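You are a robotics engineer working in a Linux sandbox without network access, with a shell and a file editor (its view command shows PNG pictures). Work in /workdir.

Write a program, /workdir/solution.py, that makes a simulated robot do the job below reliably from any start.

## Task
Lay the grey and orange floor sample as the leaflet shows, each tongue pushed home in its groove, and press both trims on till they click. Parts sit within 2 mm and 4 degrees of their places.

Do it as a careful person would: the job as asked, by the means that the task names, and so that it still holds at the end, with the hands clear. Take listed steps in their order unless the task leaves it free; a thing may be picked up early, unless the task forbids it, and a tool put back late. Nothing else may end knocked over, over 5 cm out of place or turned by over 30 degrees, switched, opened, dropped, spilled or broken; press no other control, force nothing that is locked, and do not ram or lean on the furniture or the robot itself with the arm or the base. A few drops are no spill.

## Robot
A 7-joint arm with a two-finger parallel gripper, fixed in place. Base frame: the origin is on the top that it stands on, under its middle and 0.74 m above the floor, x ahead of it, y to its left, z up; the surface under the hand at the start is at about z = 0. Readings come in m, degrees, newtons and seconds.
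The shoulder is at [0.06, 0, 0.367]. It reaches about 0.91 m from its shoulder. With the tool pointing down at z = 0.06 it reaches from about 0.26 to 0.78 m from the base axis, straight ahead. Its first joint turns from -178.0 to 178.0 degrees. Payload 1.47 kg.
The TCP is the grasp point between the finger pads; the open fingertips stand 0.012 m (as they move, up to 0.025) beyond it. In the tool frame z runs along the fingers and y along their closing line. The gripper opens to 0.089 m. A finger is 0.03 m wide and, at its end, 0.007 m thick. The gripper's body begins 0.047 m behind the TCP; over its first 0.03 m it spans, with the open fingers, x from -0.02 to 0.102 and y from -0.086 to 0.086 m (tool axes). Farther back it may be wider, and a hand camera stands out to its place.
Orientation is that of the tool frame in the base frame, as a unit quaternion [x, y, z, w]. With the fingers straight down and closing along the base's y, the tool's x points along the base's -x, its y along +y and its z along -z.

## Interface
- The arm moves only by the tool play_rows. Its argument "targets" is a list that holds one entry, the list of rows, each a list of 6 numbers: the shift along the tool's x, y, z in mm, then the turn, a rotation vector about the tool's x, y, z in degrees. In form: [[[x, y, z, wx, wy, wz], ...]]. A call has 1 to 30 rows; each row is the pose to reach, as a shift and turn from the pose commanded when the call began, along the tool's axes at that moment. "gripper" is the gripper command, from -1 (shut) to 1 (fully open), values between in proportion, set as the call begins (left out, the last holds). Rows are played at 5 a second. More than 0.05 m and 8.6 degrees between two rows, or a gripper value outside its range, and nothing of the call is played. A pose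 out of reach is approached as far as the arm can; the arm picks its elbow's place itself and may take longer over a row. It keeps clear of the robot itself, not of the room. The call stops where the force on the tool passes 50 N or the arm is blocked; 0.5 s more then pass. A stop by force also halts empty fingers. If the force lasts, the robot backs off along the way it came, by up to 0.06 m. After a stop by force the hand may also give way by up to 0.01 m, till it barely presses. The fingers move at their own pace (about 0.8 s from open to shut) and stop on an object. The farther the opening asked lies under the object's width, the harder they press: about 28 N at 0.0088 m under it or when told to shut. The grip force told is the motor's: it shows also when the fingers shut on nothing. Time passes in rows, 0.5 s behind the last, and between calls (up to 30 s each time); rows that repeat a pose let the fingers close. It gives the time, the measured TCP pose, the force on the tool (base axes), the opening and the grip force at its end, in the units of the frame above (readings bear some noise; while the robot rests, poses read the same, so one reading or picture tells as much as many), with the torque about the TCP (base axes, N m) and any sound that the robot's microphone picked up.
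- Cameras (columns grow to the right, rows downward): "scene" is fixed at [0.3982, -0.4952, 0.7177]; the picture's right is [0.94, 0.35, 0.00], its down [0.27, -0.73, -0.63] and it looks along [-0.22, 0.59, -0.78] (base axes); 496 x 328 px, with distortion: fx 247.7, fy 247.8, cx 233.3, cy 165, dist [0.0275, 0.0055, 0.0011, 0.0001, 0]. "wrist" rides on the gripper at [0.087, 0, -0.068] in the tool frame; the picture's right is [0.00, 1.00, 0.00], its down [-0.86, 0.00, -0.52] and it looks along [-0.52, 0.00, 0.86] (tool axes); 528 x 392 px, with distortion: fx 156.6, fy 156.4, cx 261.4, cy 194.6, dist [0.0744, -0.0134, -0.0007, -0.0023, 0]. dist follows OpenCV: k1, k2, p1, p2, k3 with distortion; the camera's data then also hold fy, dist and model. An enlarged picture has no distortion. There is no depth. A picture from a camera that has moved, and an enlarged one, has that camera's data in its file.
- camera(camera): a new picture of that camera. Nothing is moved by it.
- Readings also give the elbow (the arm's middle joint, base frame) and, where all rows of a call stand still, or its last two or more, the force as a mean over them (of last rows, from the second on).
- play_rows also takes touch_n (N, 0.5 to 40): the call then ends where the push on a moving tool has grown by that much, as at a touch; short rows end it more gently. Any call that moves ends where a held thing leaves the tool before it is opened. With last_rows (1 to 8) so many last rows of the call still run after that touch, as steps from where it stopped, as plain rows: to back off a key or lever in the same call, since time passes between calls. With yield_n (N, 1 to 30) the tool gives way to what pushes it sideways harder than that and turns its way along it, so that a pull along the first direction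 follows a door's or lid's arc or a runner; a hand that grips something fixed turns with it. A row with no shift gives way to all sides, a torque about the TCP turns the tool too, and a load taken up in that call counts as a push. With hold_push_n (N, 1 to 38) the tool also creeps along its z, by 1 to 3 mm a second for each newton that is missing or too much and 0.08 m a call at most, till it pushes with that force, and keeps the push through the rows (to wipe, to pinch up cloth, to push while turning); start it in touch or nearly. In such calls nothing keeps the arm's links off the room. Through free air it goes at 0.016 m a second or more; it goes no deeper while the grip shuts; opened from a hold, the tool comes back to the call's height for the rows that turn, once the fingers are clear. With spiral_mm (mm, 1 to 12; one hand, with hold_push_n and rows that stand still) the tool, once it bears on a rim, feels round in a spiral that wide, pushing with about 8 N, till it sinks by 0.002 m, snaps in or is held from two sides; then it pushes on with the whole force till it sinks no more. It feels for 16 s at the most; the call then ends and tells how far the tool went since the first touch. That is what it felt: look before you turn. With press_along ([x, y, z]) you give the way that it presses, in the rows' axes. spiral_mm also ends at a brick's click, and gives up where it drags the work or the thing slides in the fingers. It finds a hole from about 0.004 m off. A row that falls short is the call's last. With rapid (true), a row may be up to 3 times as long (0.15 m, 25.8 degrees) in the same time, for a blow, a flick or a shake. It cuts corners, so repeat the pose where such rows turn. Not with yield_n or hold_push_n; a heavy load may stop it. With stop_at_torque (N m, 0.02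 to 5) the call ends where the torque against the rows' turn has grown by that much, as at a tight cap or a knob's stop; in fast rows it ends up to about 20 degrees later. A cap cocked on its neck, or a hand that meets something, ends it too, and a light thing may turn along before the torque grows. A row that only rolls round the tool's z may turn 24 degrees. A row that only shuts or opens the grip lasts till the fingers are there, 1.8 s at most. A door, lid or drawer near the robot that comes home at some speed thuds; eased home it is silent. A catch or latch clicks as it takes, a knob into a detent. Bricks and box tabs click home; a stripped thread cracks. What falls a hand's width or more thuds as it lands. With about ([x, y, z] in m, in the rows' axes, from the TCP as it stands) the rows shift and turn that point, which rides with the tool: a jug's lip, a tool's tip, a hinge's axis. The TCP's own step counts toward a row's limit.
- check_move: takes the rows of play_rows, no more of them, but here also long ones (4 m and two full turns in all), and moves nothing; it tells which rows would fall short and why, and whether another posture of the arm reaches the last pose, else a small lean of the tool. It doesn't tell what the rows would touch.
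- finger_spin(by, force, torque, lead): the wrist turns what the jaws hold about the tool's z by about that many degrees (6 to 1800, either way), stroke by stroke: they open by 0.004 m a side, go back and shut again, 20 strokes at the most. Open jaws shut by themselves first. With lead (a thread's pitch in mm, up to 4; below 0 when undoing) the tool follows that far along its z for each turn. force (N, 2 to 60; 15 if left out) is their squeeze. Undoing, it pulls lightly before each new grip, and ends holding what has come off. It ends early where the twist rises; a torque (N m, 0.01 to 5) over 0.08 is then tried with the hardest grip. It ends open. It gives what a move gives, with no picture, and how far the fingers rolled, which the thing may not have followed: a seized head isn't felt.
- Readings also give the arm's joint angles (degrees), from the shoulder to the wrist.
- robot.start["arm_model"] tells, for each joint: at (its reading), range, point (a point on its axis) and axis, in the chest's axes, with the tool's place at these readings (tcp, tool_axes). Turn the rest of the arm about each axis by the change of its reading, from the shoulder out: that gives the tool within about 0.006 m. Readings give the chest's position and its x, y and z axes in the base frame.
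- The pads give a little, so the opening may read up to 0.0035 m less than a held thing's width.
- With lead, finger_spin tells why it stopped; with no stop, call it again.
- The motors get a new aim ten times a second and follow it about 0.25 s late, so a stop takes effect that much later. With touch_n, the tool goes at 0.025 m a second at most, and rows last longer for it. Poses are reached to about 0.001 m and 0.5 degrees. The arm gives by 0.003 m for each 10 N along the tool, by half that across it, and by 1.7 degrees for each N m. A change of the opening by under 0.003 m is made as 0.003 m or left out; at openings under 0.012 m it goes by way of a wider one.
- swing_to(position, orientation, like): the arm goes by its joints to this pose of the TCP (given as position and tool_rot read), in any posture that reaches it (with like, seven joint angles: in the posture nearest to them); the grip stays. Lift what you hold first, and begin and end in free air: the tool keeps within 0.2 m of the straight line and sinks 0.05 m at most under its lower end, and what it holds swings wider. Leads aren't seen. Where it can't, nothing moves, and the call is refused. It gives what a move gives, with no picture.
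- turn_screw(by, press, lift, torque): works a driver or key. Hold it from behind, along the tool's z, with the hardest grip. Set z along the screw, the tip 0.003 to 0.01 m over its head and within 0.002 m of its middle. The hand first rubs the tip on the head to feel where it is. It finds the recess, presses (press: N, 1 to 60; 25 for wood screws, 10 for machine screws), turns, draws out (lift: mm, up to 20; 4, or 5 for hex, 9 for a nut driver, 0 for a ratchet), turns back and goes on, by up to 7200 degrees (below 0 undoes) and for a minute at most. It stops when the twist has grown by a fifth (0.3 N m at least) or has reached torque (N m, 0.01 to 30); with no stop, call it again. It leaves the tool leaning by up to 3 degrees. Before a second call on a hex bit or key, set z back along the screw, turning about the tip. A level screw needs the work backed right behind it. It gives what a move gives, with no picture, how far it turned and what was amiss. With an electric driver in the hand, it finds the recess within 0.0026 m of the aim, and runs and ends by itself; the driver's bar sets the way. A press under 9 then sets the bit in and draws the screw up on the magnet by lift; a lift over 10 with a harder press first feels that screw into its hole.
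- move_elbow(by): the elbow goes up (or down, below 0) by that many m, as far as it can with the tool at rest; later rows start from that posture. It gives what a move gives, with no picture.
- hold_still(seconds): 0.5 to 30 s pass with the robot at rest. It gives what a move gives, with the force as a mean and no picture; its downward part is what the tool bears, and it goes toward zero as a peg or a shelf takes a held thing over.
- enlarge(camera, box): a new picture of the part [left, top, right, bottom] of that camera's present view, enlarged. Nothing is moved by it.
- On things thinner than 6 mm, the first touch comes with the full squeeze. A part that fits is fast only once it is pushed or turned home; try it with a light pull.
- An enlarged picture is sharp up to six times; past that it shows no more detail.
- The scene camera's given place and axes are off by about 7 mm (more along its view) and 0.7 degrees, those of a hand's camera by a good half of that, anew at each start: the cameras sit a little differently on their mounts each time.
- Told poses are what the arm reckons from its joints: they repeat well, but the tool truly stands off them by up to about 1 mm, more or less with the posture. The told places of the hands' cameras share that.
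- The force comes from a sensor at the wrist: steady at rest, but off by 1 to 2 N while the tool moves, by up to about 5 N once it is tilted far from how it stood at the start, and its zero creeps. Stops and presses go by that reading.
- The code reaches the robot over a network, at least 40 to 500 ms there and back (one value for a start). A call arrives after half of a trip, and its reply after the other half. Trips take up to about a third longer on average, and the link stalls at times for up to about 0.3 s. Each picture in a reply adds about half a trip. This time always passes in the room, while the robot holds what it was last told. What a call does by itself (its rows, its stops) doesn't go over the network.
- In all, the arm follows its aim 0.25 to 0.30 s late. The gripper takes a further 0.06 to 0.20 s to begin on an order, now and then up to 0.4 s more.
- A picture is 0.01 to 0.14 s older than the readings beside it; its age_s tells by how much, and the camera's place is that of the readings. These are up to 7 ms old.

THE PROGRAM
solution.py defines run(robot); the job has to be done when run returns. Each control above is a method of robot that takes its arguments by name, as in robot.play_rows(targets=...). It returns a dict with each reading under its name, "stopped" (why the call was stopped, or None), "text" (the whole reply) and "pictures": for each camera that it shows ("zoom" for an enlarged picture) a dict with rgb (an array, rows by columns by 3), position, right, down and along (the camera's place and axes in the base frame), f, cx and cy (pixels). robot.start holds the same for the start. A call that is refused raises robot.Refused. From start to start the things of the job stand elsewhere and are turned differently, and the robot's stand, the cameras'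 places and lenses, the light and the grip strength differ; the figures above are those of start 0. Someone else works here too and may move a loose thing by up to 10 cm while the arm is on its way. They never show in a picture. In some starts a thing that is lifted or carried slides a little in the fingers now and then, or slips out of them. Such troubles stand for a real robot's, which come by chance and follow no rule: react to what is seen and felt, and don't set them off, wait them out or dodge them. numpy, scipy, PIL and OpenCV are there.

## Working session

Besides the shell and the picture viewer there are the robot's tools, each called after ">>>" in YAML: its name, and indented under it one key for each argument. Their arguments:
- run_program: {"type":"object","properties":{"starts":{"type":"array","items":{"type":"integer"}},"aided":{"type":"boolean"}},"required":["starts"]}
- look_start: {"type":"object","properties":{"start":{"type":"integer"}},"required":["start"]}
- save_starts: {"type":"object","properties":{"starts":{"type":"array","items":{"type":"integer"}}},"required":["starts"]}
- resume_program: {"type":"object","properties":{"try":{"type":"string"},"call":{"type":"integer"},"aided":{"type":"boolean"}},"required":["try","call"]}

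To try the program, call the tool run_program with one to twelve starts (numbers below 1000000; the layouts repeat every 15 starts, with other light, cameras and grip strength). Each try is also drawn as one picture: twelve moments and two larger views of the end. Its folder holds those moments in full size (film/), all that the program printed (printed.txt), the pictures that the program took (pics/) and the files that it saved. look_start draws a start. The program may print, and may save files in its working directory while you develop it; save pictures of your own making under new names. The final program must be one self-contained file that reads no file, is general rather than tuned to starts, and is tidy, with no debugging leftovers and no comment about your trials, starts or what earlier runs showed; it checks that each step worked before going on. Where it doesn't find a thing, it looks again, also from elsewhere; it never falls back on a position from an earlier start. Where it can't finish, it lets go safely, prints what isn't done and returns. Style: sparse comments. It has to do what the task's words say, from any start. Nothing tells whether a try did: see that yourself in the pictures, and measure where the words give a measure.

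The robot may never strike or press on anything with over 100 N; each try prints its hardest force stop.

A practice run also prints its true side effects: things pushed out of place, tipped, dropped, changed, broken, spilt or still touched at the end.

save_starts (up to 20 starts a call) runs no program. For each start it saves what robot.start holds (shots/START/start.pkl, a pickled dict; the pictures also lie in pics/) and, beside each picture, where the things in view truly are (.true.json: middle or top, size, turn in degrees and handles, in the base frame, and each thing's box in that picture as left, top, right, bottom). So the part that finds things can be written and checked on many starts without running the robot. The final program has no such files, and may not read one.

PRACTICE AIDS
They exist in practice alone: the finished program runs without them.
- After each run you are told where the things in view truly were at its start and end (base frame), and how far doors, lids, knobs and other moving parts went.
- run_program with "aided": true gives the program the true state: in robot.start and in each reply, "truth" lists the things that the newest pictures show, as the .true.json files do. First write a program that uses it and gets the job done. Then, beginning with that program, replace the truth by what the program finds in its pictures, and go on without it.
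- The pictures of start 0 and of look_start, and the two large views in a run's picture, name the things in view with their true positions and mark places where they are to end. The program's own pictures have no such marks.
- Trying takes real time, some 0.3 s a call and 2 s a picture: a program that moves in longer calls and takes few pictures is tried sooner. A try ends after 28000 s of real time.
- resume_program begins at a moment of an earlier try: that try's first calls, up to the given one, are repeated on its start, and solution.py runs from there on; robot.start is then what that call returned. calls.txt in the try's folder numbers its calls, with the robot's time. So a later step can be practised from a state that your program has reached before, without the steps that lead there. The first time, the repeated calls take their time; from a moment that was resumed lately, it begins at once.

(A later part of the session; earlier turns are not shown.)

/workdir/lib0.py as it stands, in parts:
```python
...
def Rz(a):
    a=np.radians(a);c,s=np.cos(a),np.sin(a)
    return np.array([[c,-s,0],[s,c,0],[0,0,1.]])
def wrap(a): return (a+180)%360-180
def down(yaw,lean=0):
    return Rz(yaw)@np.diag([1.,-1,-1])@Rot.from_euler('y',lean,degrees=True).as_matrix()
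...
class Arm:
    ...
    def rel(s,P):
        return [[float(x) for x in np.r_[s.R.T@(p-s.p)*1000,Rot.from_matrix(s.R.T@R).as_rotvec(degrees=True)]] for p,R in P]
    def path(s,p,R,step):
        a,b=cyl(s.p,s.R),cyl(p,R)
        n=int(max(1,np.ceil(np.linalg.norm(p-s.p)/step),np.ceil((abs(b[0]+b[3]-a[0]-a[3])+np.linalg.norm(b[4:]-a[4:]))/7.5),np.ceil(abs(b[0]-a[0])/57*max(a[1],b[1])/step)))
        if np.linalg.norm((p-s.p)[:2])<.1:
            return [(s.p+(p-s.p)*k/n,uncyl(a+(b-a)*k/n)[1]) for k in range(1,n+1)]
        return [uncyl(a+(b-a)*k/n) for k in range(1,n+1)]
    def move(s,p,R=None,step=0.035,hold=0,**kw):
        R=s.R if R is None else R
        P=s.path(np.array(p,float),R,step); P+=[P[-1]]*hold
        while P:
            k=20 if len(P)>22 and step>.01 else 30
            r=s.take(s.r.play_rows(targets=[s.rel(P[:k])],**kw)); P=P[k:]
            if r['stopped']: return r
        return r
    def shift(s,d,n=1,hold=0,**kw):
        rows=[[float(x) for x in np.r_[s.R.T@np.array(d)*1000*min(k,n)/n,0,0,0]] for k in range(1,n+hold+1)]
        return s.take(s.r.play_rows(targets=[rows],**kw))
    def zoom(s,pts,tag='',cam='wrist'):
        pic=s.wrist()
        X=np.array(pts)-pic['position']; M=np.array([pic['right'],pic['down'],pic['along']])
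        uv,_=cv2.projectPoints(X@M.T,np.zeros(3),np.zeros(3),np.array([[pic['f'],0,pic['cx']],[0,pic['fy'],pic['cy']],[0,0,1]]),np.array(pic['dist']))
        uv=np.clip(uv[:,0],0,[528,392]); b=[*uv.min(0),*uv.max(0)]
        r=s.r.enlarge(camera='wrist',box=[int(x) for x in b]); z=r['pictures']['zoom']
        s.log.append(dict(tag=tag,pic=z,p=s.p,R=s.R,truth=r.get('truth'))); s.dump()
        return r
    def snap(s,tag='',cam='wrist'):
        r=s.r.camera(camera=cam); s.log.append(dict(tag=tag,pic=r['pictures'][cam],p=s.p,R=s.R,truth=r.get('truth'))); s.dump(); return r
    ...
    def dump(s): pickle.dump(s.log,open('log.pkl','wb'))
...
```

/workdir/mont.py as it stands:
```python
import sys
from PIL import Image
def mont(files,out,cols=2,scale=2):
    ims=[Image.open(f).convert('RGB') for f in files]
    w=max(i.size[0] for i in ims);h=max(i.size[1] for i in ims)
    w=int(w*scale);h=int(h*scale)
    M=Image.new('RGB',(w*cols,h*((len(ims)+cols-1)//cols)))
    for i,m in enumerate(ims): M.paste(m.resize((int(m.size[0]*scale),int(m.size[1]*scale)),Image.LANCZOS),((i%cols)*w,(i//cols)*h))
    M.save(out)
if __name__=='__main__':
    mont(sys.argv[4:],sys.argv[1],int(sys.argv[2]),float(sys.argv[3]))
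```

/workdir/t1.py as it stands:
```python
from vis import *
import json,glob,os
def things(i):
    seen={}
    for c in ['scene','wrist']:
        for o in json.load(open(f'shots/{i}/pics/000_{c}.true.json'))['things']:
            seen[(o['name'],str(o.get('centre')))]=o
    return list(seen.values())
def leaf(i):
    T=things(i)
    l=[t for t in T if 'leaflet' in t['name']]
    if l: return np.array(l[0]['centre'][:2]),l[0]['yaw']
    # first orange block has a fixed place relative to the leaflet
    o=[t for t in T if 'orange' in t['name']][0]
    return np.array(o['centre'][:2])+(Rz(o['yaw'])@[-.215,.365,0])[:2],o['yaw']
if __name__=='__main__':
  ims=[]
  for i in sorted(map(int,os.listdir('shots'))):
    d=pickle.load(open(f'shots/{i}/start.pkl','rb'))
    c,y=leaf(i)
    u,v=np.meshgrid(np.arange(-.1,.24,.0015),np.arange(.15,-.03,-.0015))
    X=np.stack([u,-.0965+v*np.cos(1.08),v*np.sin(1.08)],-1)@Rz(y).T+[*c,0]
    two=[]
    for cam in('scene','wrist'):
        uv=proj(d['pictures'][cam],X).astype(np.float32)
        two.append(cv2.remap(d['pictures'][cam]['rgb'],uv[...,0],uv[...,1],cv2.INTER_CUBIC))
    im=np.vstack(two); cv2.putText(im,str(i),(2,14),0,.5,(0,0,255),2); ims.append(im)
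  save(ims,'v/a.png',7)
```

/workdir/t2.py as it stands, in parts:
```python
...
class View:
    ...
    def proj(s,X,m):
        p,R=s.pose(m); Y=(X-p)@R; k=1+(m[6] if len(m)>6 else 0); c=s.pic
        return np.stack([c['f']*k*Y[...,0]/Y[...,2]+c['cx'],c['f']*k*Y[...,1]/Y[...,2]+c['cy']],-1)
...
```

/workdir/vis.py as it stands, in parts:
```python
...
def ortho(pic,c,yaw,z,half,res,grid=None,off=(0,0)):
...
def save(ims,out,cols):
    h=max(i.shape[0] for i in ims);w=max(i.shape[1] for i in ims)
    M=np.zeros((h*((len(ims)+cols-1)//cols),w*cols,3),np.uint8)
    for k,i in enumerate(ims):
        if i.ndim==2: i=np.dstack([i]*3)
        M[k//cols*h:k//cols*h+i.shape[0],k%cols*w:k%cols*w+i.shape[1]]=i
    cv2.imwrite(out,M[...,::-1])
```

```bash
cd /workdir; cut -c1-130 runs/008_start0/printed.txt | head -28; ls runs/008_start0/pics/*.png | tr '\n' ' '; python3 mont.py v/a.png 4 .95 $(ls runs/008_start0/pics/*.png | tail -12)
```

```text
probe 90 2 [-90.3  -0.4  56. ] F [ 1.  -0.2  0.5] op 0.0 20.9  10.5 {}
probe 90 5 [-90.4  -0.4  53.1] F [ 0.9 -0.5 -0.3] op 0.0 20.9  18.7 {}
probe 90 8 [-89.9   0.4  50.8] F [ 0.6 -0.5  0.5] op 0.0 20.9 stopped in row 25: the force on the tool changed b 27.4 {'stopped in
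probe 90 12 [-83.9  -0.5  46.5] F [ 0.5 -0.4  0.8] op 0.0 20.5 stopped in row 16: the force on the tool changed b 33.8 {'stopped i
probe 0 2 [-81.8   0.5  56.8] F [0.8 0.  0.3] op 0.0 21.2 stopped in row 14: the force on the tool changed b 43.0 {'stopped in row
probe 0 5 [-82.2   0.   53.3] F [ 0.7 -0.5  0.3] op 0.0 21.5 stopped in row 14: the force on the tool changed b 48.9 {'stopped in 
probe 0 8 [-82.1  -0.3  50.1] F [ 0.8 -0.5  0.4] op 0.0 21.0 stopped in row 14: the force on the tool changed b 54.9 {'stopped in 
probe 0 12 [-82.1   0.4  46.6] F [ 1.1 -0.3  0.6] op 0.0 22.2 stopped in row 14: the force on the tool changed b 60.7 {'stopped in
grip [-252.8  -98.7   27.7] F [ 0.4 -0.3  0.6] op 0.0575 27.3  71.6 {}
down [-65.5  47.9  43.9] F [ 0.1 -0.3  0.4] op 0.0575 27.3 stopped in row 8: the force on the tool changed by 80.3 {'stopped in ro
open [-65.4  47.9  43.8] F [ 0.3 -0.4  0.4] op 0.0636 0.0  83.1 {}
    sample board [-0.8926 -0.1256 17.    ] -0.30000000000001137 0
    orange floor block [-65.392   48.2151  27.    ] -0.30000000000001137 0
push [-70.4  20.   47.9] F [ 0.1 -0.   0.4] op 0.0195 0.0  91.9 {}
push [-70.8  21.4  48. ] F [ 0.5 -0.2  0.2] op 0.0195 0.0  93.1 {}
push [-71.7  21.8  47.7] F [ 0.3 -0.4  0.3] op 0.0195 0.0  94.3 {}
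push [-71.9  23.   47.7] F [ 0.4 -0.4  0.2] op 0.0195 0.0  95.6 {}
push [-72.4  24.5  47.7] F [ 0.3 -0.7  0.1] op 0.0195 0.1  96.8 {}
push [-72.8  25.6  47.7] F [ 0.3 -0.2  0.6] op 0.0195 0.1  98.2 {}
push [-72.7  25.4  47.7] F [ 0.4 -0.   0.5] op 0.0195 0.1  99.4 {}
push [-72.9  26.9  47.8] F [ 0.8 -0.8  0.4] op 0.0195 0.1  100.7 {}
push [-73.   27.5  47.9] F [ 1.5 -2.4 -0.1] op 0.0195 0.0  101.9 {}
push [-73.2  27.6  48.2] F [ 2.8 -3.8 -1.3] op 0.0191 0.1  103.2 {}
push [-73.2  27.6  48.2] F [ 2.3 -3.7 -1.1] op 0.0191 0.1  104.4 {}
push [-73.7  28.8  48.8] F [ 2.7 -4.3 -0.8] op 0.0191 0.0  105.7 {}
push [-73.7  29.   48.8] F [ 3.2 -5.4 -0.1] op 0.0191 0.0  107.0 {}
    sample board [-1.5578  0.621  17.    ] -0.30000000000001137 0
    orange floor block [-67.5784  71.7145  27.    ] -0.30000000000001137 0
runs/008_start0/pics/000_scene.png runs/008_start0/pics/000_wrist.png runs/008_start0/pics/044_wrist.png runs/008_start0/pics/049_wrist.png runs/008_start0/pics/050_scene.png runs/008_start0/pics/053_wrist.png runs/008_start0/pics/077_zoom.png runs/008_start0/pics/078_wrist.png runs/008_start0/pics/085_wrist.png runs/008_start0/pics/090_wrist.png runs/008_start0/pics/091_scene.png runs/008_start0/pics/094_wrist.png runs/008_start0/pics/116_zoom.png runs/008_start0/pics/117_wrist.png 
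```

View /workdir/v/a.png

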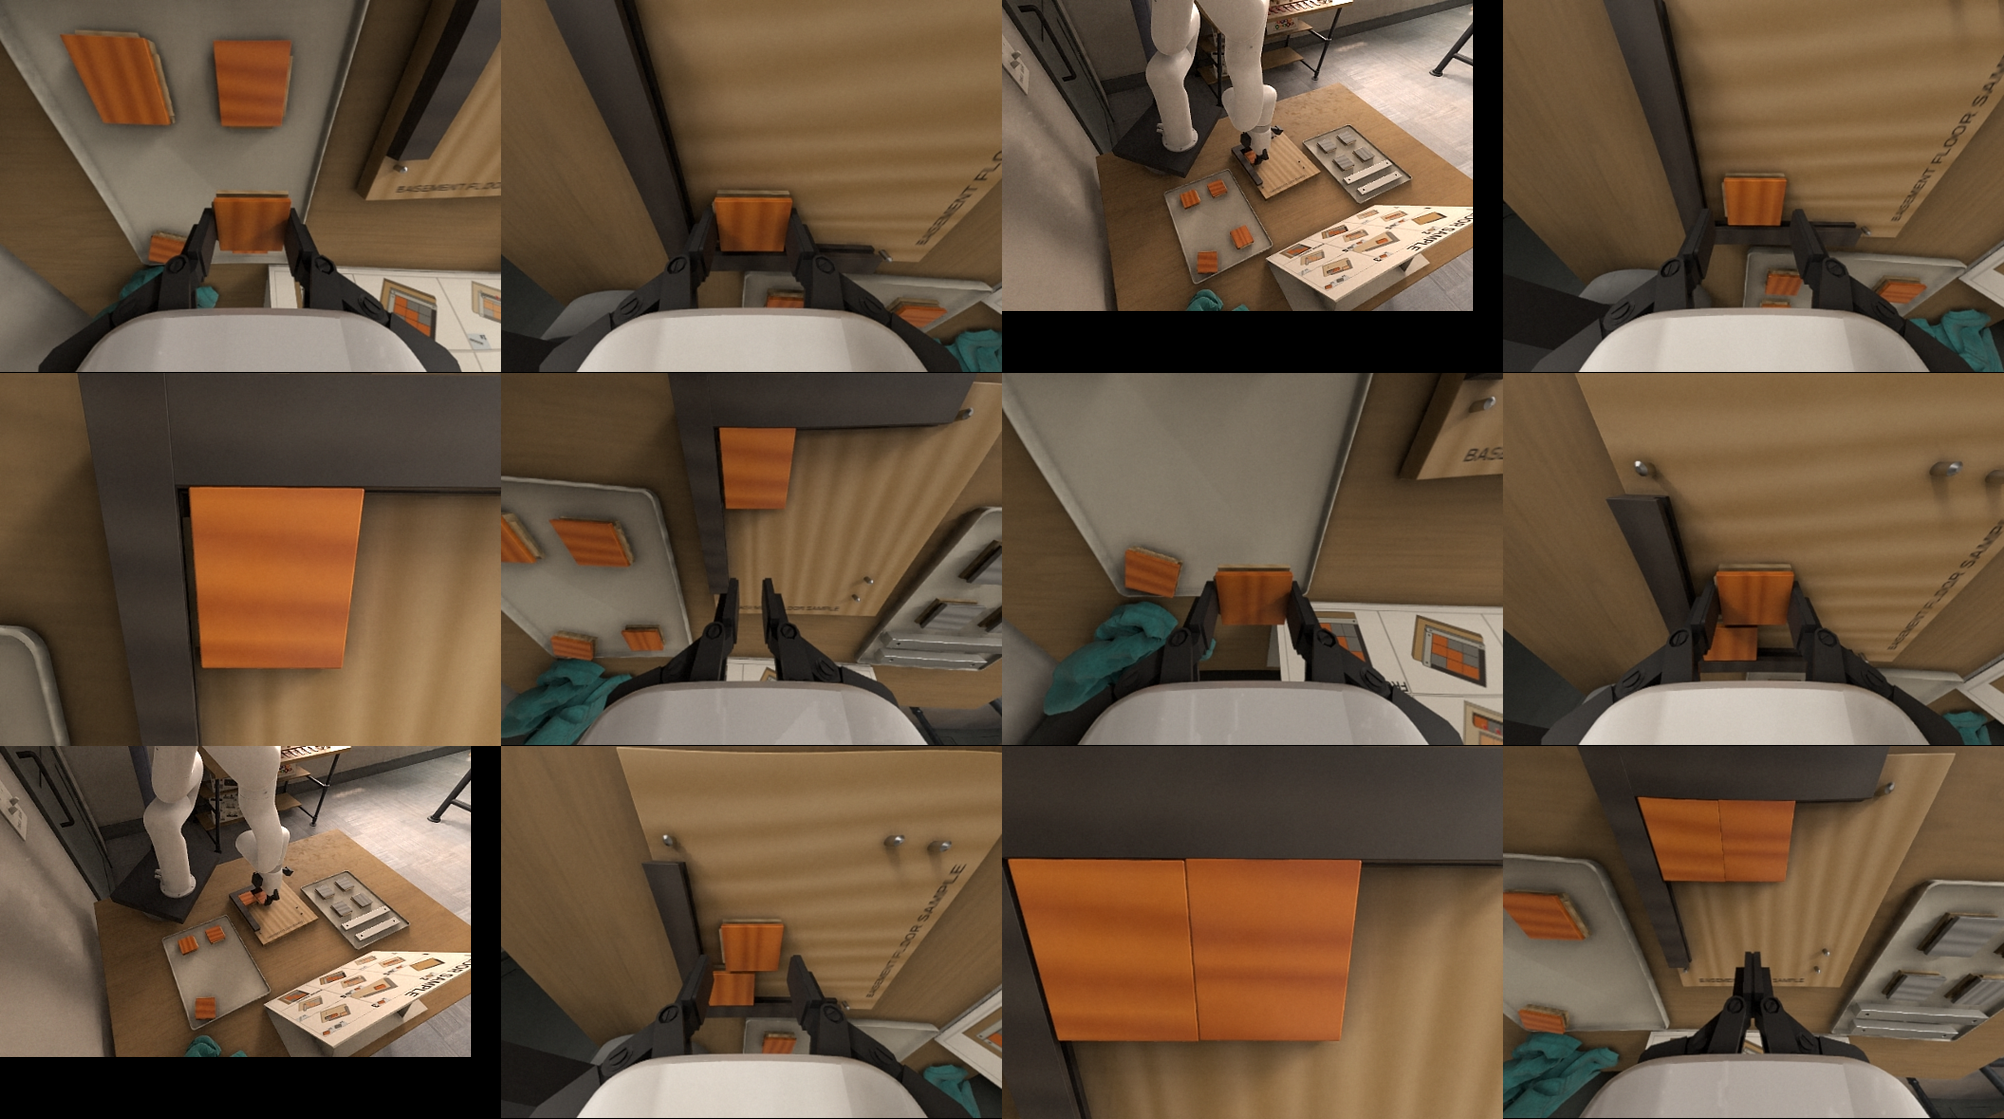

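```bash
cd /workdir; cat > e.py <<'E'
def run(robot):
    a=Arm(robot)
    T=robot.start['truth']
    c=np.array([.3985,.08875,0]); y=48.3
    W=lambda x,yy,z: c+Rz(y)@[x,yy,z]
    G=lambda op: op/.0889*2-1
    def show(t,r): print(t,np.round(Rz(y).T@(np.array(r['position'])-c)*1000,1),'F',np.round(Rz(y).T@r['wrist_force'],1),r['ft_torque'],'op',r['opening'],r['finger_force'],(r['stopped'] or '')[:50],r['clock'],{k:v for k,v in r.items() if k not in robot.start and k not in('mean force',) and 'joints allow' not in k and 'stopped' not in k})
    def truth():
        for t in robot.camera(camera='wrist')['truth']:
            q=Rz(y).T@(t['centre']-c)
            if abs(q[:2]).max()<.13: print('   ',t['name'],q*1000,wrap(t['yaw']-y),t['tilt'],t['foot_top_z'])
    for name,lean,(x0,y0),hd,half in[('short edge trim',10,(.0785,.027),90,.075),('long edge trim',0,(-.015,-.0785),0,.09)]:
        b=[t for t in T if t['name']==name][0]
        q=np.array(b['centre']); q[2]=0
        tip=.0249*np.cos(np.radians(lean))+.015*np.sin(np.radians(lean))
        R=down(45,lean); q=q-R[:,2]*[1,1,0]*.0249
        a.move(q+[0,0,.1],R,gripper=G(.04)); print(R[:,2],a.last['joint angles'])
        a.move(q+[0,0,.018+tip-.007],R,step=.02); a.move(q+[0,0,.018+tip-.007],R)
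        r=a.shift([0,0,0],hold=3,gripper=-1); show('grip',r)
        r=a.shift([0,0,.06],n=4,hold=3); show('lift',r); a.snap('held')
        R=down(y+hd,lean); o=-R[:,2]*[1,1,0]*.0249
        a.move(W(x0,y0,.09)+o,R); a.move(W(x0,y0,.048+tip-.007+.003)+o,R);a.move(W(x0,y0,.048+tip-.007+.003)+o,R); a.snap('over'); truth()
        r=a.shift([0,0,-.009],n=12,touch_n=3); show('down',r); a.snap('down'); truth()
        r=a.shift([0,0,0],hold=3,gripper=G(.034)); show('open',r)
        a.shift([0,0,.02]); truth()
        a.move(W(x0,y0,.07),down(y+hd),gripper=-1)
        r=a.shift([0,0,-.02],n=15,touch_n=2); show('touch',r)
        for i in range(14):
            r=a.shift([0,0,-.001],hold=1); show('press',r)
            if r['wrist_force'][2]>40: break
        a.shift([0,0,.03]); a.snap('done'); truth()
        a.shift([0,0,.05],n=2)
    def chk(p,R):
        rows=a.rel(a.path(np.array(p),R,.1))
        r=robot.check_move(targets=[rows]); return r
    a.move([.35,0,.15],down(0))
    r=chk([.26,0,.03],down(0)); print(r)
    r=chk([.2,0,.03],down(0)); print(r)
    r=chk([.84,0,.03],down(0)); print(r)
E
cat lib0.py e.py > solution.py
```

```text
(no output)
```

>>> run_program:
  starts: [0]
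  aided: true

```text
start 0: the program ran to its end; ended at 103 s after 78 calls; force stops 0; side effects: none; picture: runs/009_start0/film.png
truly, at the start (base frame, m): sample board middle [0.398, 0.088, 0.017], turned 48.0 degrees; orange floor block middle [0.241, -0.097, 0.011], turned -135.0 degrees; orange floor block middle [0.168, -0.165, 0.011], turned -45.0 degrees; grey floor block middle [0.651, 0.314, 0.011], turned -135.0 degrees; grey floor block middle [0.58, 0.243, 0.011], turned -135.0 degrees; orange floor block middle [0.304, -0.165, 0.011], turned 135.0 degrees; orange floor block middle [0.299, -0.33, 0.011], turned 23.0 degrees; grey floor block middle [0.714, 0.25, 0.011], turned -45.0 degrees; grey floor block middle [0.646, 0.177, 0.011], turned -135.0 degrees; orange floor block middle [0.37, -0.231, 0.011], turned 135.0 degrees; long edge trim middle [0.728, 0.163, 0.011], turned -135.0 degrees; short edge trim middle [0.765, 0.126, 0.011], turned -45.0 degrees
truly, at the end (base frame, m): sample board middle [0.398, 0.088, 0.017], turned 48.0 degrees; orange floor block middle [0.241, -0.097, 0.011], turned -135.0 degrees; orange floor block middle [0.168, -0.165, 0.011], turned -45.0 degrees; grey floor block middle [0.651, 0.314, 0.011], turned -135.0 degrees; grey floor block middle [0.58, 0.243, 0.011], turned -135.0 degrees; orange floor block middle [0.304, -0.165, 0.011], turned 135.0 degrees; orange floor block middle [0.299, -0.33, 0.011], turned 23.0 degrees; grey floor block middle [0.714, 0.25, 0.011], turned -45.0 degrees; grey floor block middle [0.646, 0.177, 0.011], turned -135.0 degrees; orange floor block middle [0.37, -0.231, 0.011], turned 135.0 degrees; long edge trim middle [0.447, 0.025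, 0.027], turned -132.0 degrees; short edge trim middle [0.431, 0.165, 0.027], turned 48.0 degrees; block tray middle [0.269, -0.198, 0.006], turned -135.0 degrees; floor sample leaflet middle [0.669, -0.183, 0.133], turned -135.0 degrees; trim tray middle [0.679, 0.212, 0.006], turned -135.0 degrees
6: the arm is stretched; short by 0.062 m and 0.0 degrees; no clear posture reaches the last pose from here)', 'would fall short': 'row 6 (row 6: the arm is stretched; short by 0.062 m and 0.0 degrees; no clear posture reaches the last pose from here)', 'truth': [{'name': 'sample board', 'centre': [0.398, 0.088, 0.017], 'size': [0.24, 0.24, 0.034], 'yaw': 48.0, 'tilt': 0, 'foot_top_z': [0.0, 0.034]}, {'name': 'orange floor block', 'centre': [0.241, -0.097, 0.011], 'size': [0.057, 0.057, 0.014], 'yaw': -135.0, 'tilt': 0, 'foot_top_z': [0.004, 0.018]}, {'name': 'orange floor block', 'centre': [0.168, -0.165, 0.011], 'size': [0.057, 0.057, 0.014], 'yaw': -45.0, 'tilt': 0, 'foot_top_z': [0.004, 0.018]}, {'name': 'grey floor block', 'centre': [0.651, 0.314, 0.011], 'size': [0.057, 0.057, 0.014], 'yaw': -135.0, 'tilt': 0, 'foot_top_z': [0.004, 0.018]}, {'name': 'grey floor block', 'centre': [0.58, 0.243, 0.011], 'size': [0.057, 0.057, 0.014], 'yaw': -135.0, 'tilt': 0, 'foot_top_z': [0.004, 0.018]}, {'name': 'orange floor block', 'centre': [0.304, -0.165, 0.011], 'size': [0.057, 0.057, 0.014], 'yaw': 135.0, 'tilt': 0, 'foot_top_z': [0.004, 0.018]}, {'name': 'orange floor block', 'centre': [0.299, -0.33, 0.011], 'size': [0.057, 0.057, 0.014], 'yaw': 23.0, 'tilt': 0, 'foot_top_z': [0.004, 0.018]}, {'name': 'grey floor block', 'centre': [0.714, 0.25, 0.011], 'size': [0.057, 0.057, 0.014], 'yaw': -45.0, 'tilt': 0, 'foot_top_z': [0.004, 0.018]}, {'name': 'grey floor block', 'centre': [0.646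, 0.177, 0.011], 'size': [0.057, 0.057, 0.014], 'yaw': -135.0, 'tilt': 0, 'foot_top_z': [0.004, 0.018]}, {'name': 'orange floor block', 'centre': [0.37, -0.231, 0.011], 'size': [0.057, 0.057, 0.014], 'yaw': 135.0, 'tilt': 0, 'foot_top_z': [0.004, 0.018]}, {'name': 'long edge trim', 'centre': [0.447, 0.025, 0.027], 'size': [0.21, 0.024, 0.014], 'yaw': -132.0, 'tilt': 0, 'foot_top_z': [0.02, 0.034]}, {'name': 'short edge trim', 'centre': [0.431, 0.165, 0.027], 'size': [0.024, 0.186, 0.014], 'yaw': 48.0, 'tilt': 0, 'foot_top_z': [0.02, 0.034]}, {'name': 'block tray', 'centre': [0.269, -0.198, 0.006], 'size': [0.25, 0.31, 0.012], 'yaw': -135.0, 'tilt': 0, 'foot_top_z': [0.0, 0.012]}, {'name': 'floor sample leaflet', 'centre': [0.669, -0.183, 0.133], 'size': [0.42, 0.193, 0.265], 'yaw': -135.0, 'tilt': 0, 'foot_top_z': [0.0, 0.265]}, {'name': 'trim tray', 'centre': [0.679, 0.212, 0.006], 'size': [0.25, 0.31, 0.012], 'yaw': -135.0, 'tilt': 0, 'foot_top_z': [0.0, 0.012]}], 'pictures': {}}
```

```bash
cd /workdir; cut -c1-260 runs/009_start0/printed.txt | grep -v 'sample board \['; python3 mont.py v/a.png 4 .95 $(ls runs/009_start0/pics/*wrist.png | tail -n +2 | sed -n '1p;2p;4p;7p;9p;10p;12p;15p')
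```

```text
[ 0.1228  0.1228 -0.9848] [27.0, 65.0, -32.5, 63.6, 43.6, 54.2, -56.8]
grip [ 267.5 -248.4   38. ] F [ 0.4 -0.3  0.5] [0.0, 0.07, 0.01] op 0.0239 27.5  9.5 {}
lift [ 267.2 -248.8   98.2] F [ 0.3 -0.   0. ] [-0.04, 0.05, 0.01] op 0.0239 27.8  11.8 {}
    short edge trim [77.9673 28.6166 44.    ] 0.6999999999999886 0 [0.037, 0.051]
down [78.6 22.8 61.8] F [ 0.6 -1.2 -0.1] [-0.03, 0.03, 0.0] op 0.0239 27.7  22.1 {}
    short edge trim [77.8859 27.2047 35.    ] 0.6999999999999886 0 [0.028, 0.042]
open [78.5 22.8 61.8] F [ 0.3 -0.4  0.4] [0.0, 0.06, 0.0] op 0.034 0.0  25.0 {}
    short edge trim [78.5511 26.4581 28.    ] -0.30000000000001137 0 [0.021, 0.035]
touch [79.3 26.6 59.6] F [ 0.4 -0.3  1.3] [-0.03, 0.09, 0.0] op 0.0 22.3 stopped in row 10: the force on the tool changed b 30.6 {}
press [78.9 26.8 59.6] F [ 0.9 -0.9  2.9] [0.04, 0.07, 0.0] op 0.0 22.2  31.9 {}
press [79.1 26.8 59.5] F [-0.4 -0.1  6.2] [0.01, 0.1, 0.0] op 0.0 22.3  33.1 {}
press [79.3 26.7 59.4] F [-1.2  0.3  8.9] [0.0, 0.13, 0.0] op 0.0 22.0  34.4 {}
press [79.4 26.6 59.4] F [-0.7  0.  10.4] [0.0, 0.14, 0.0] op 0.0 21.8  35.6 {}
press [79.5 26.5 59.4] F [-1.5  0.7 13.4] [-0.05, 0.14, 0.03] op 0.0 22.0  36.9 {}
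press [79.6 26.5 59.3] F [-2.8  0.9 16.1] [-0.01, 0.21, 0.04] op 0.0 22.1  38.1 {}
press [79.1 26.8 58.3] F [-3.6  1.2 16.8] [-0.01, 0.22, 0.05] op 0.0 22.1  39.4 {'heard': 'snap'}
press [79.2 26.8 58.3] F [-5.2  2.4 19.9] [-0.02, 0.23, 0.04] op 0.0 22.1  40.7 {}
press [79.2 26.8 58.3] F [-4.8  2.  21.5] [-0.04, 0.22, 0.05] op 0.0 21.7  41.9 {}
press [79.2 26.8 58.2] F [-7.1  3.5 25.4] [-0.08, 0.26, 0.04] op 0.0 21.9  43.2 {}
press [79.2 26.8 58.2] F [-6.7  3.  26.9] [-0.08, 0.27, 0.05] op 0.0 22.2  44.5 {}
press [79.2 26.8 58.2] F [-7.7  3.3 29.8] [-0.07, 0.29, 0.05] op 0.0 22.3  45.8 {}
press [79.2 26.8 58.2] F [-8.4  3.9 32.4] [-0.1, 0.31, 0.06] op 0.0 21.7  47.0 {}
press [79.2 26.8 58.2] F [-9.4  4.2 35.5] [-0.12, 0.34, 0.06] op 0.0 22.2  48.3 {}
    short edge trim [78.5511 26.4581 27.    ] -0.30000000000001137 0 [0.02, 0.034]
[ 0.  0. -1.] [31.9, 66.4, -34.5, 59.7, 35.5, 63.6, -46.0]
grip [ 274.9 -197.3   36.2] F [ 0.6 -0.4  0.4] [-0.07, 0.09, 0.01] op 0.0239 27.5  60.0 {}
lift [ 274.7 -197.1   95.5] F [-0.1 -0.2 -1.2] [0.01, 0.01, 0.0] op 0.0239 27.8  62.2 {}
    long edge trim [-14.5879 -77.9552  44.    ] 179.7 0 [0.036, 0.051]
    short edge trim [78.5511 26.4581 27.    ] -0.30000000000001137 0 [0.02, 0.034]
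down [-14.5 -78.4  66.3] F [ 0.7 -0.5 -0.8] [-0.05, 0.14, 0.0] op 0.0239 27.8 stopped in row 6: the force on the tool changed by 70.6 {}
    long edge trim [-14.5879 -77.9552  41.    ] 179.7 0 [0.034, 0.048]
    short edge trim [78.5511 26.4581 27.    ] -0.30000000000001137 0 [0.02, 0.034]
open [-14.5 -78.3  66.3] F [ 0.6 -0.5  0. ] [-0.04, 0.12, 0.0] op 0.0344 0.2  73.3 {}
    long edge trim [-15.3345 -78.6204  28.    ] 179.7 0 [0.021, 0.035]
    short edge trim [78.5511 26.4581 27.    ] -0.30000000000001137 0 [0.02, 0.034]
touch [-14.7 -78.3  59.6] F [ 0.3 -0.1  0.7] [-0.04, 0.06, 0.0] op 0.0 21.2 stopped in row 10: the force on the tool changed b 79.2 {}
press [-14.5 -78.5  59.5] F [-0.1  0.4  2.7] [-0.02, 0.03, 0.01] op 0.0 20.7  80.5 {}
press [-14.5 -78.5  59.5] F [0.4 0.3 5.2] [-0.01, 0.05, 0.01] op 0.0 22.0  81.7 {}
press [-14.5 -78.7  59.4] F [-0.2  1.1  8.1] [-0.03, 0.06, 0.0] op 0.0 21.7  83.0 {}
press [-14.4 -78.7  59.4] F [-0.7  2.2 11.3] [-0.05, 0.1, -0.01] op 0.0 22.0  84.2 {}
press [-14.5 -78.8  59.3] F [-1.3  3.3 14.3] [-0.06, 0.12, -0.03] op 0.0 22.3  85.4 {}
press [-14.4 -78.9  59.3] F [-2.   4.  17.4] [-0.05, 0.17, -0.02] op 0.0 22.4  86.7 {}
press [-14.4 -78.9  59.2] F [-2.8  5.1 20.4] [-0.05, 0.17, -0.01] op 0.0 22.9  87.9 {}
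press [-14.4 -78.5  58.3] F [-3.1  5.4 21.2] [-0.01, 0.19, 0.02] op 0.0 21.9  89.2 {'heard': 'snap'}
press [-14.3 -78.5  58.3] F [-3.3  6.  24. ] [-0.02, 0.22, 0.03] op 0.0 21.8  90.4 {}
press [-14.3 -78.5  58.3] F [-4.2  6.6 26.7] [0.0, 0.24, 0.03] op 0.0 21.8  91.7 {}
press [-14.3 -78.5  58.3] F [-4.6  7.4 30. ] [-0.02, 0.27, 0.04] op 0.0 22.4  93.0 {}
press [-14.3 -78.7  58.2] F [-5.3  8.3 33. ] [-0.02, 0.3, 0.05] op 0.0 22.1  94.2 {}
press [-14.3 -78.7  58.2] F [-6.  9. 36.] [0.0, 0.32, 0.06] op 0.0 22.6  95.5 {}
press [-14.3 -78.8  58.2] F [-6.5  9.7 39.2] [-0.02, 0.38, 0.07] op 0.0 21.6  96.8 {}
    long edge trim [-15.3345 -78.6204  27.    ] 179.7 0 [0.02, 0.034]
    short edge trim [78.5511 26.4581 27.    ] -0.30000000000001137 0 [0.02, 0.034]
{'stopped': None, 'text': 'every row is in reach', 'every row is in reach': '', 'truth': [{'name': 'sample board', 'centre': [0.398, 0.088, 0.017], 'size': [0.24, 0.24, 0.034], 'yaw': 48.0, 'tilt': 0, 'foot_top_z': [0.0, 0.034]}, {'name': 'orange floor block',
{'stopped': None, 'text': "would fall short: row 2 (row 2: the arm would meet the robot's body; short by 0.065 m and 0.0 degrees; another posture of the arm reaches the last pose)", 'would fall short': "row 2 (row 2: the arm would meet the robot's body; short 
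{'stopped': None, 'text': 'would fall short: row 6 (row 6: the arm is stretched; short by 0.062 m and 0.0 degrees; no clear posture reaches the last pose from here)', 'would fall short': 'row 6 (row 6: the arm is stretched; short by 0.062 m and 0.0 degrees; no
```

View /workdir/v/a.png

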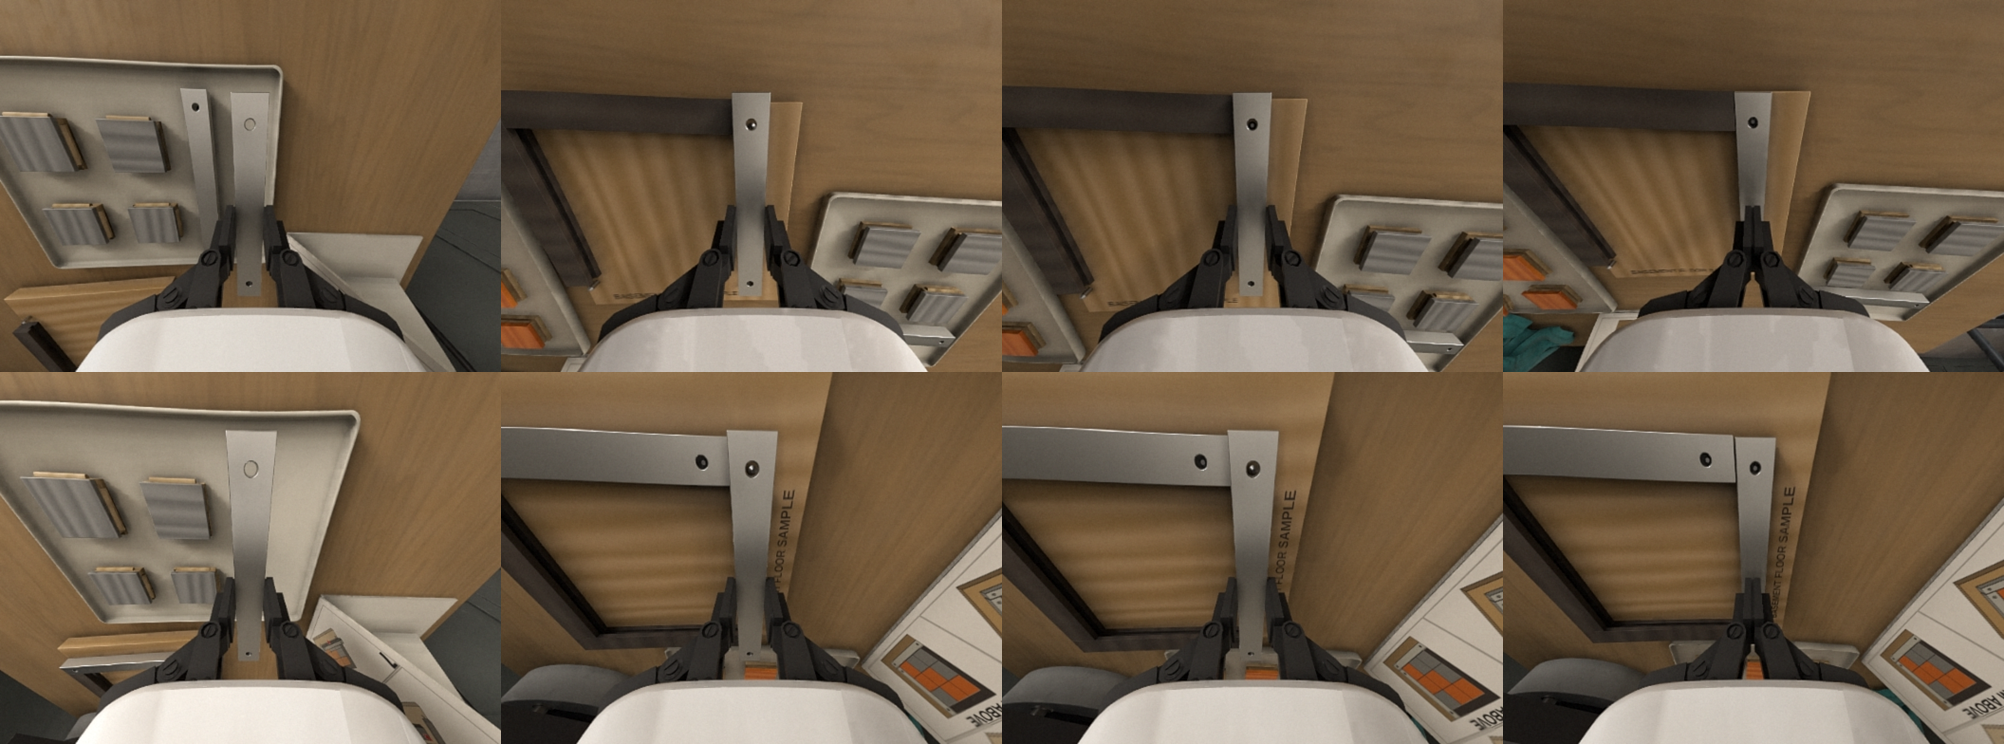

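```bash
cd /workdir; python3 -c "
from t1 import *
ims=[]
for i,cam in [(0,'scene'),(1,'scene'),(3,'scene'),(5,'scene'),(9,'scene'),(10,'scene'),(12,'scene'),(1,'wrist')]:
    d=pickle.load(open(f'shots/{i}/start.pkl','rb'))
    im=ortho(d['pictures'][cam],[0,0],0,.1,.25,.001,.05); cv2.putText(im,str(i),(20,40),0,1,(255,0,0),2); ims.append(im)
save(ims,'v/a.png',4)
ims=[]
for i,cam in [(3,'scene'),(4,'scene'),(4,'wrist'),(0,'scene'),(2,'scene'),(11,'scene')]:
    d=pickle.load(open(f'shots/{i}/start.pkl','rb')); c,y=leaf(i); p=d['pictures'][cam]
    im=cv2.resize(p['rgb'],None,fx=1.3,fy=1.3,interpolation=cv2.INTER_CUBIC)
    for P in ([[-.21,-.0965,0],[.21,-.0965,0],[.21,.044,.265],[-.21,.044,.265]],[[-.21,-.0965,0],[.21,-.0965,0],[.21,.0965,0],[-.21,.0965,0]]):
        P=np.array(P); P=np.concatenate([np.linspace(P[k],P[(k+1)%4],20) for k in range(4)])
        uv=(proj(p,P@Rz(y).T+[*c,0])+.5)*1.3-.5
        cv2.polylines(im,[uv.round().astype(np.int32)],True,(255,0,255),1)
    ims.append(im)
save(ims,'v/b.png',3)
"
```

```text
(no output)
```

View /workdir/v/a.png

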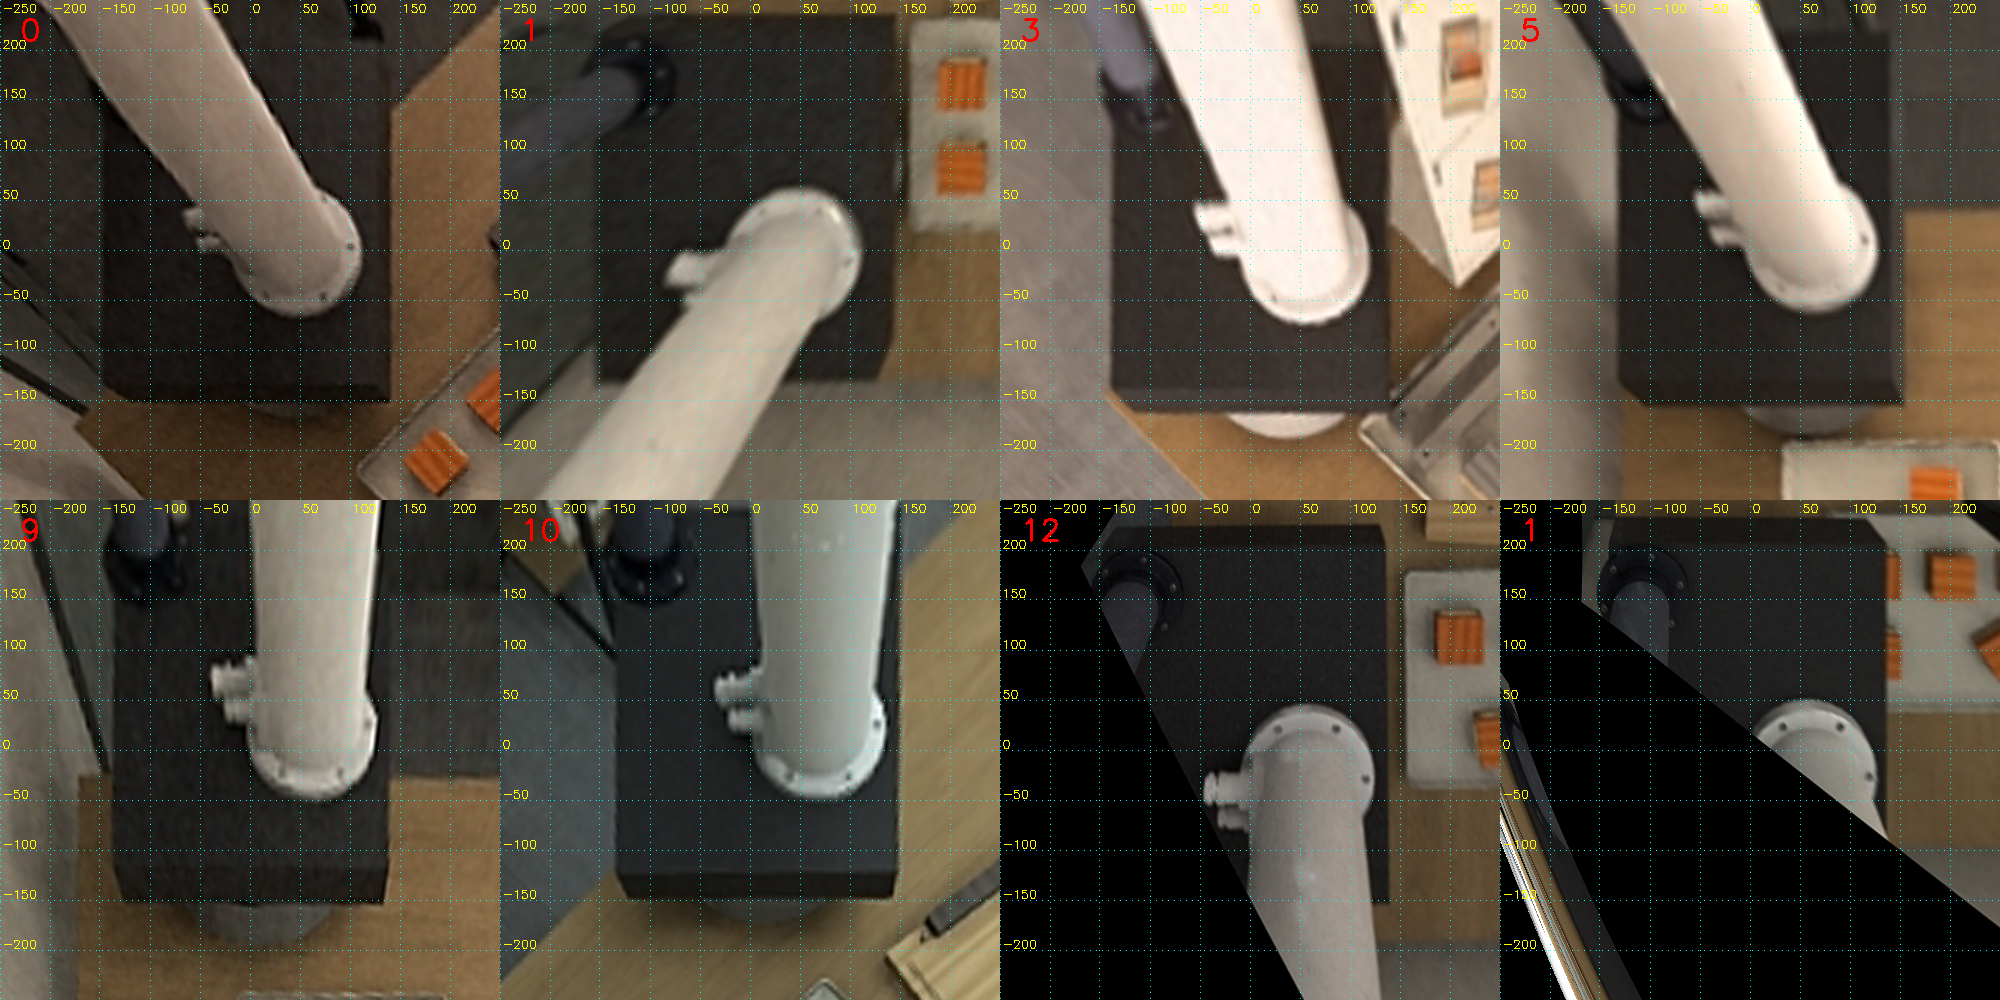

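View /workdir/v/b.png

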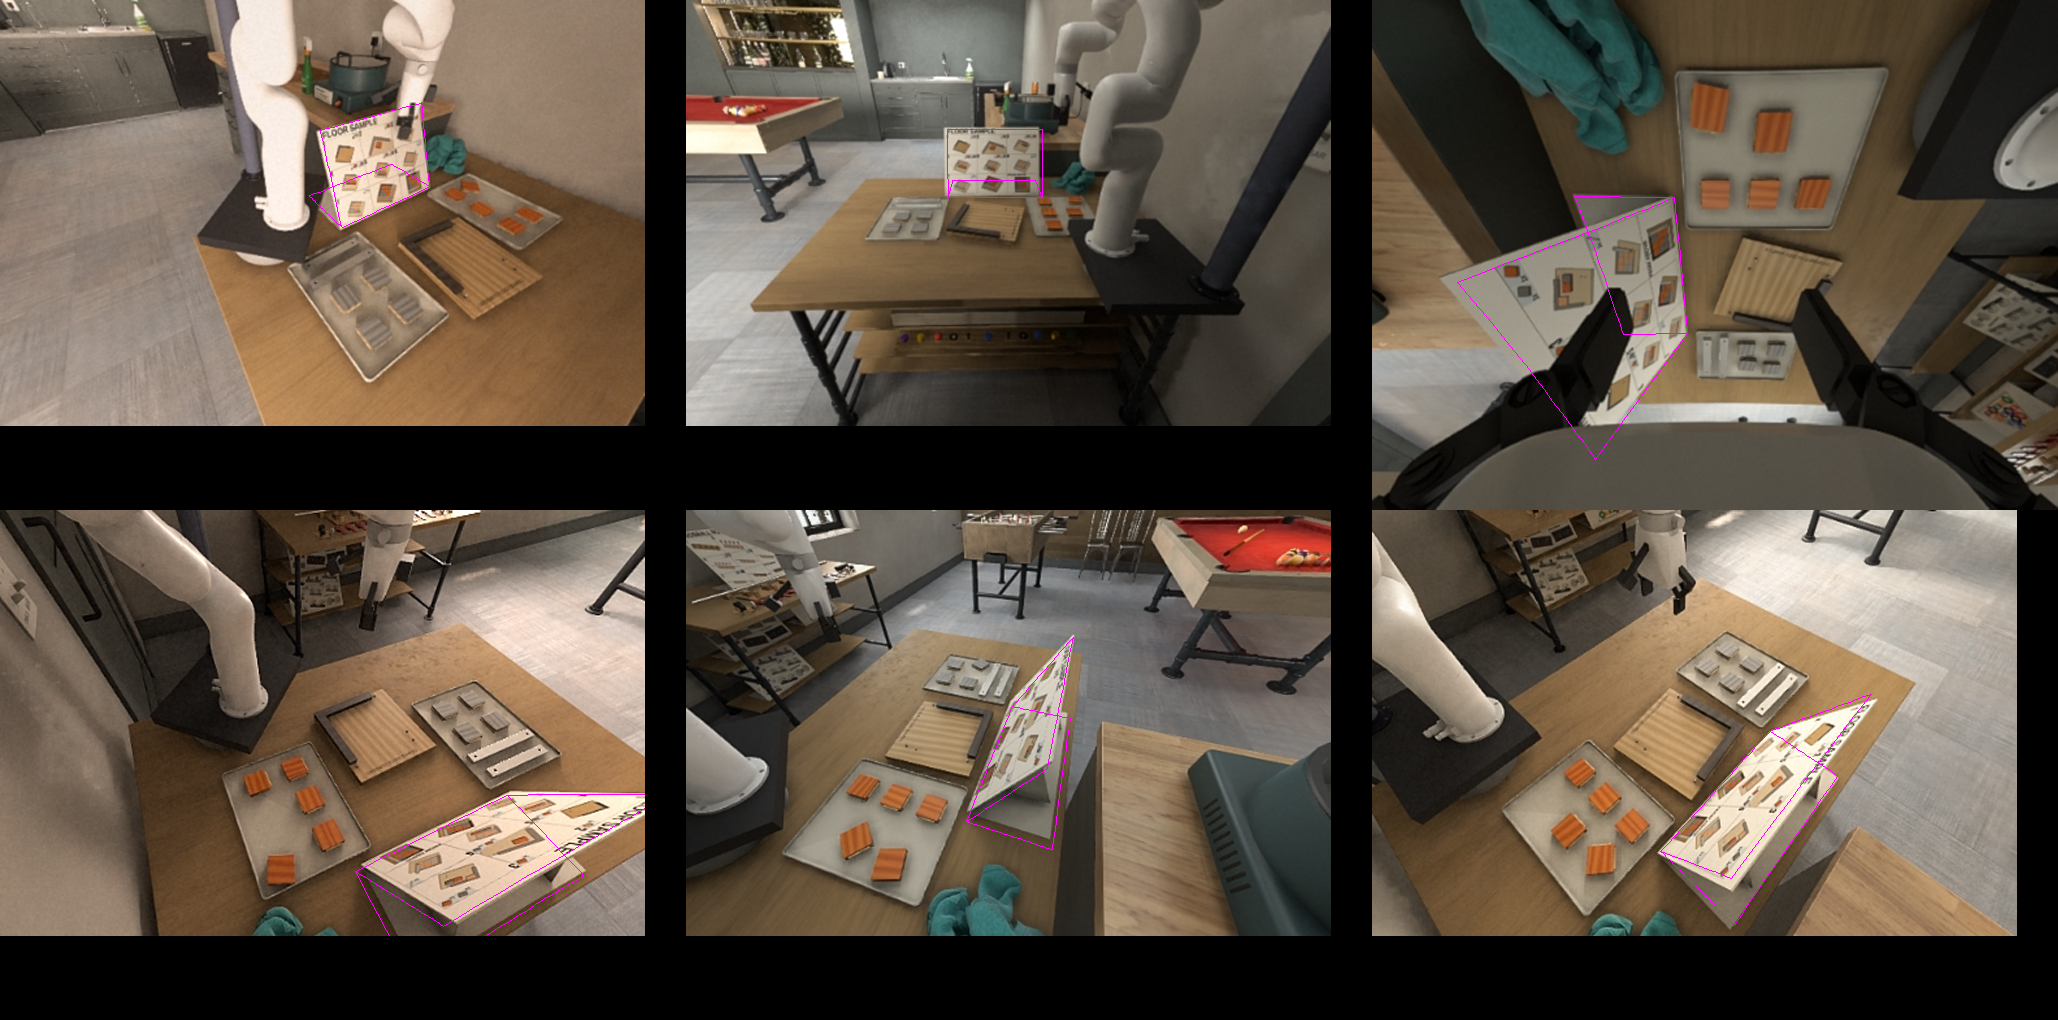

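```bash
cd /workdir; cat > e.py <<'E'
def run(robot):
    a=Arm(robot)
    G=lambda op: op/.0889*2-1
    def szoom(c,h,tag):
        pic=robot.start['pictures']['scene']; M=np.array([pic['right'],pic['down'],pic['along']]); Y=M@(np.array(c)-pic['position']); u=Y[:2]/Y[2]*pic['f']+[pic['cx'],pic['cy']]; k=h/Y[2]*pic['f']
        r=robot.enlarge(camera='scene',box=[int(x) for x in np.clip([u[0]-k,u[1]-k,u[0]+k,u[1]+k],0,[496,328,496,328])]); a.log.append(dict(tag=tag,pic=r['pictures']['zoom'],p=a.p,R=a.R,q=a.last['joint angles'],op=a.last['opening'])); a.dump()
    for hd,op in[(0,.0889),(90,.066),(90,.034),(-90,0)]:
        a.move([.42,-.1,.25],down(hd),gripper=G(op),hold=2); szoom([.42,-.1,.35],.16,'grip')
    for q in ([.58,.243,.011],):
        q=np.array(q)
        for hd in (45,135,-45,-135):
            a.move(q+[0,0,.1],down(hd),gripper=1);a.move(q+[0,0,.055]+Rz(hd)[:,0]*.03,down(hd)); a.zoom([q+Rz(hd)@[i*.03,j*.03,k*.007] for i in(-1,1) for j in(-1,1) for k in(-1,1)],'side'); a.move(q+[0,0,.1])
E
cat lib0.py e.py > solution.py
```

```text
(no output)
```

>>> run_program:
  starts: [0]

```text
start 0: the program ran to its end; ended at 52 s after 27 calls; force stops 0; side effects: none; picture: runs/010_start0/film.png
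truly, at the start (base frame, m): sample board middle [0.398, 0.088, 0.017], turned 48.0 degrees; orange floor block middle [0.241, -0.097, 0.011], turned -135.0 degrees; orange floor block middle [0.168, -0.165, 0.011], turned -45.0 degrees; grey floor block middle [0.651, 0.314, 0.011], turned -135.0 degrees; grey floor block middle [0.58, 0.243, 0.011], turned -135.0 degrees; orange floor block middle [0.304, -0.165, 0.011], turned 135.0 degrees; orange floor block middle [0.299, -0.33, 0.011], turned 23.0 degrees; grey floor block middle [0.714, 0.25, 0.011], turned -45.0 degrees; grey floor block middle [0.646, 0.177, 0.011], turned -135.0 degrees; orange floor block middle [0.37, -0.231, 0.011], turned 135.0 degrees; long edge trim middle [0.728, 0.163, 0.011], turned -135.0 degrees; short edge trim middle [0.765, 0.126, 0.011], turned -45.0 degrees
truly, at the end (base frame, m): sample board middle [0.398, 0.088, 0.017], turned 48.0 degrees; orange floor block middle [0.241, -0.097, 0.011], turned -135.0 degrees; orange floor block middle [0.168, -0.165, 0.011], turned -45.0 degrees; grey floor block middle [0.651, 0.314, 0.011], turned -135.0 degrees; grey floor block middle [0.58, 0.243, 0.011], turned -135.0 degrees; orange floor block middle [0.304, -0.165, 0.011], turned 135.0 degrees; orange floor block middle [0.299, -0.33, 0.011], turned 23.0 degrees; grey floor block middle [0.714, 0.25, 0.011], turned -45.0 degrees; grey floor block middle [0.646, 0.177, 0.011], turned -135.0 degrees; orange floor block middle [0.37, -0.231, 0.011], turned 135.0 degrees; long edge trim middle [0.728, 0.163, 0.011], turned -135.0 degrees; short edge trim middle [0.765, 0.126, 0.011], turned -45.0 degrees; trim tray middle [0.679, 0.212, 0.006], turned -135.0 degrees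; floor sample leaflet middle [0.669, -0.183, 0.133], turned -135.0 degrees
```

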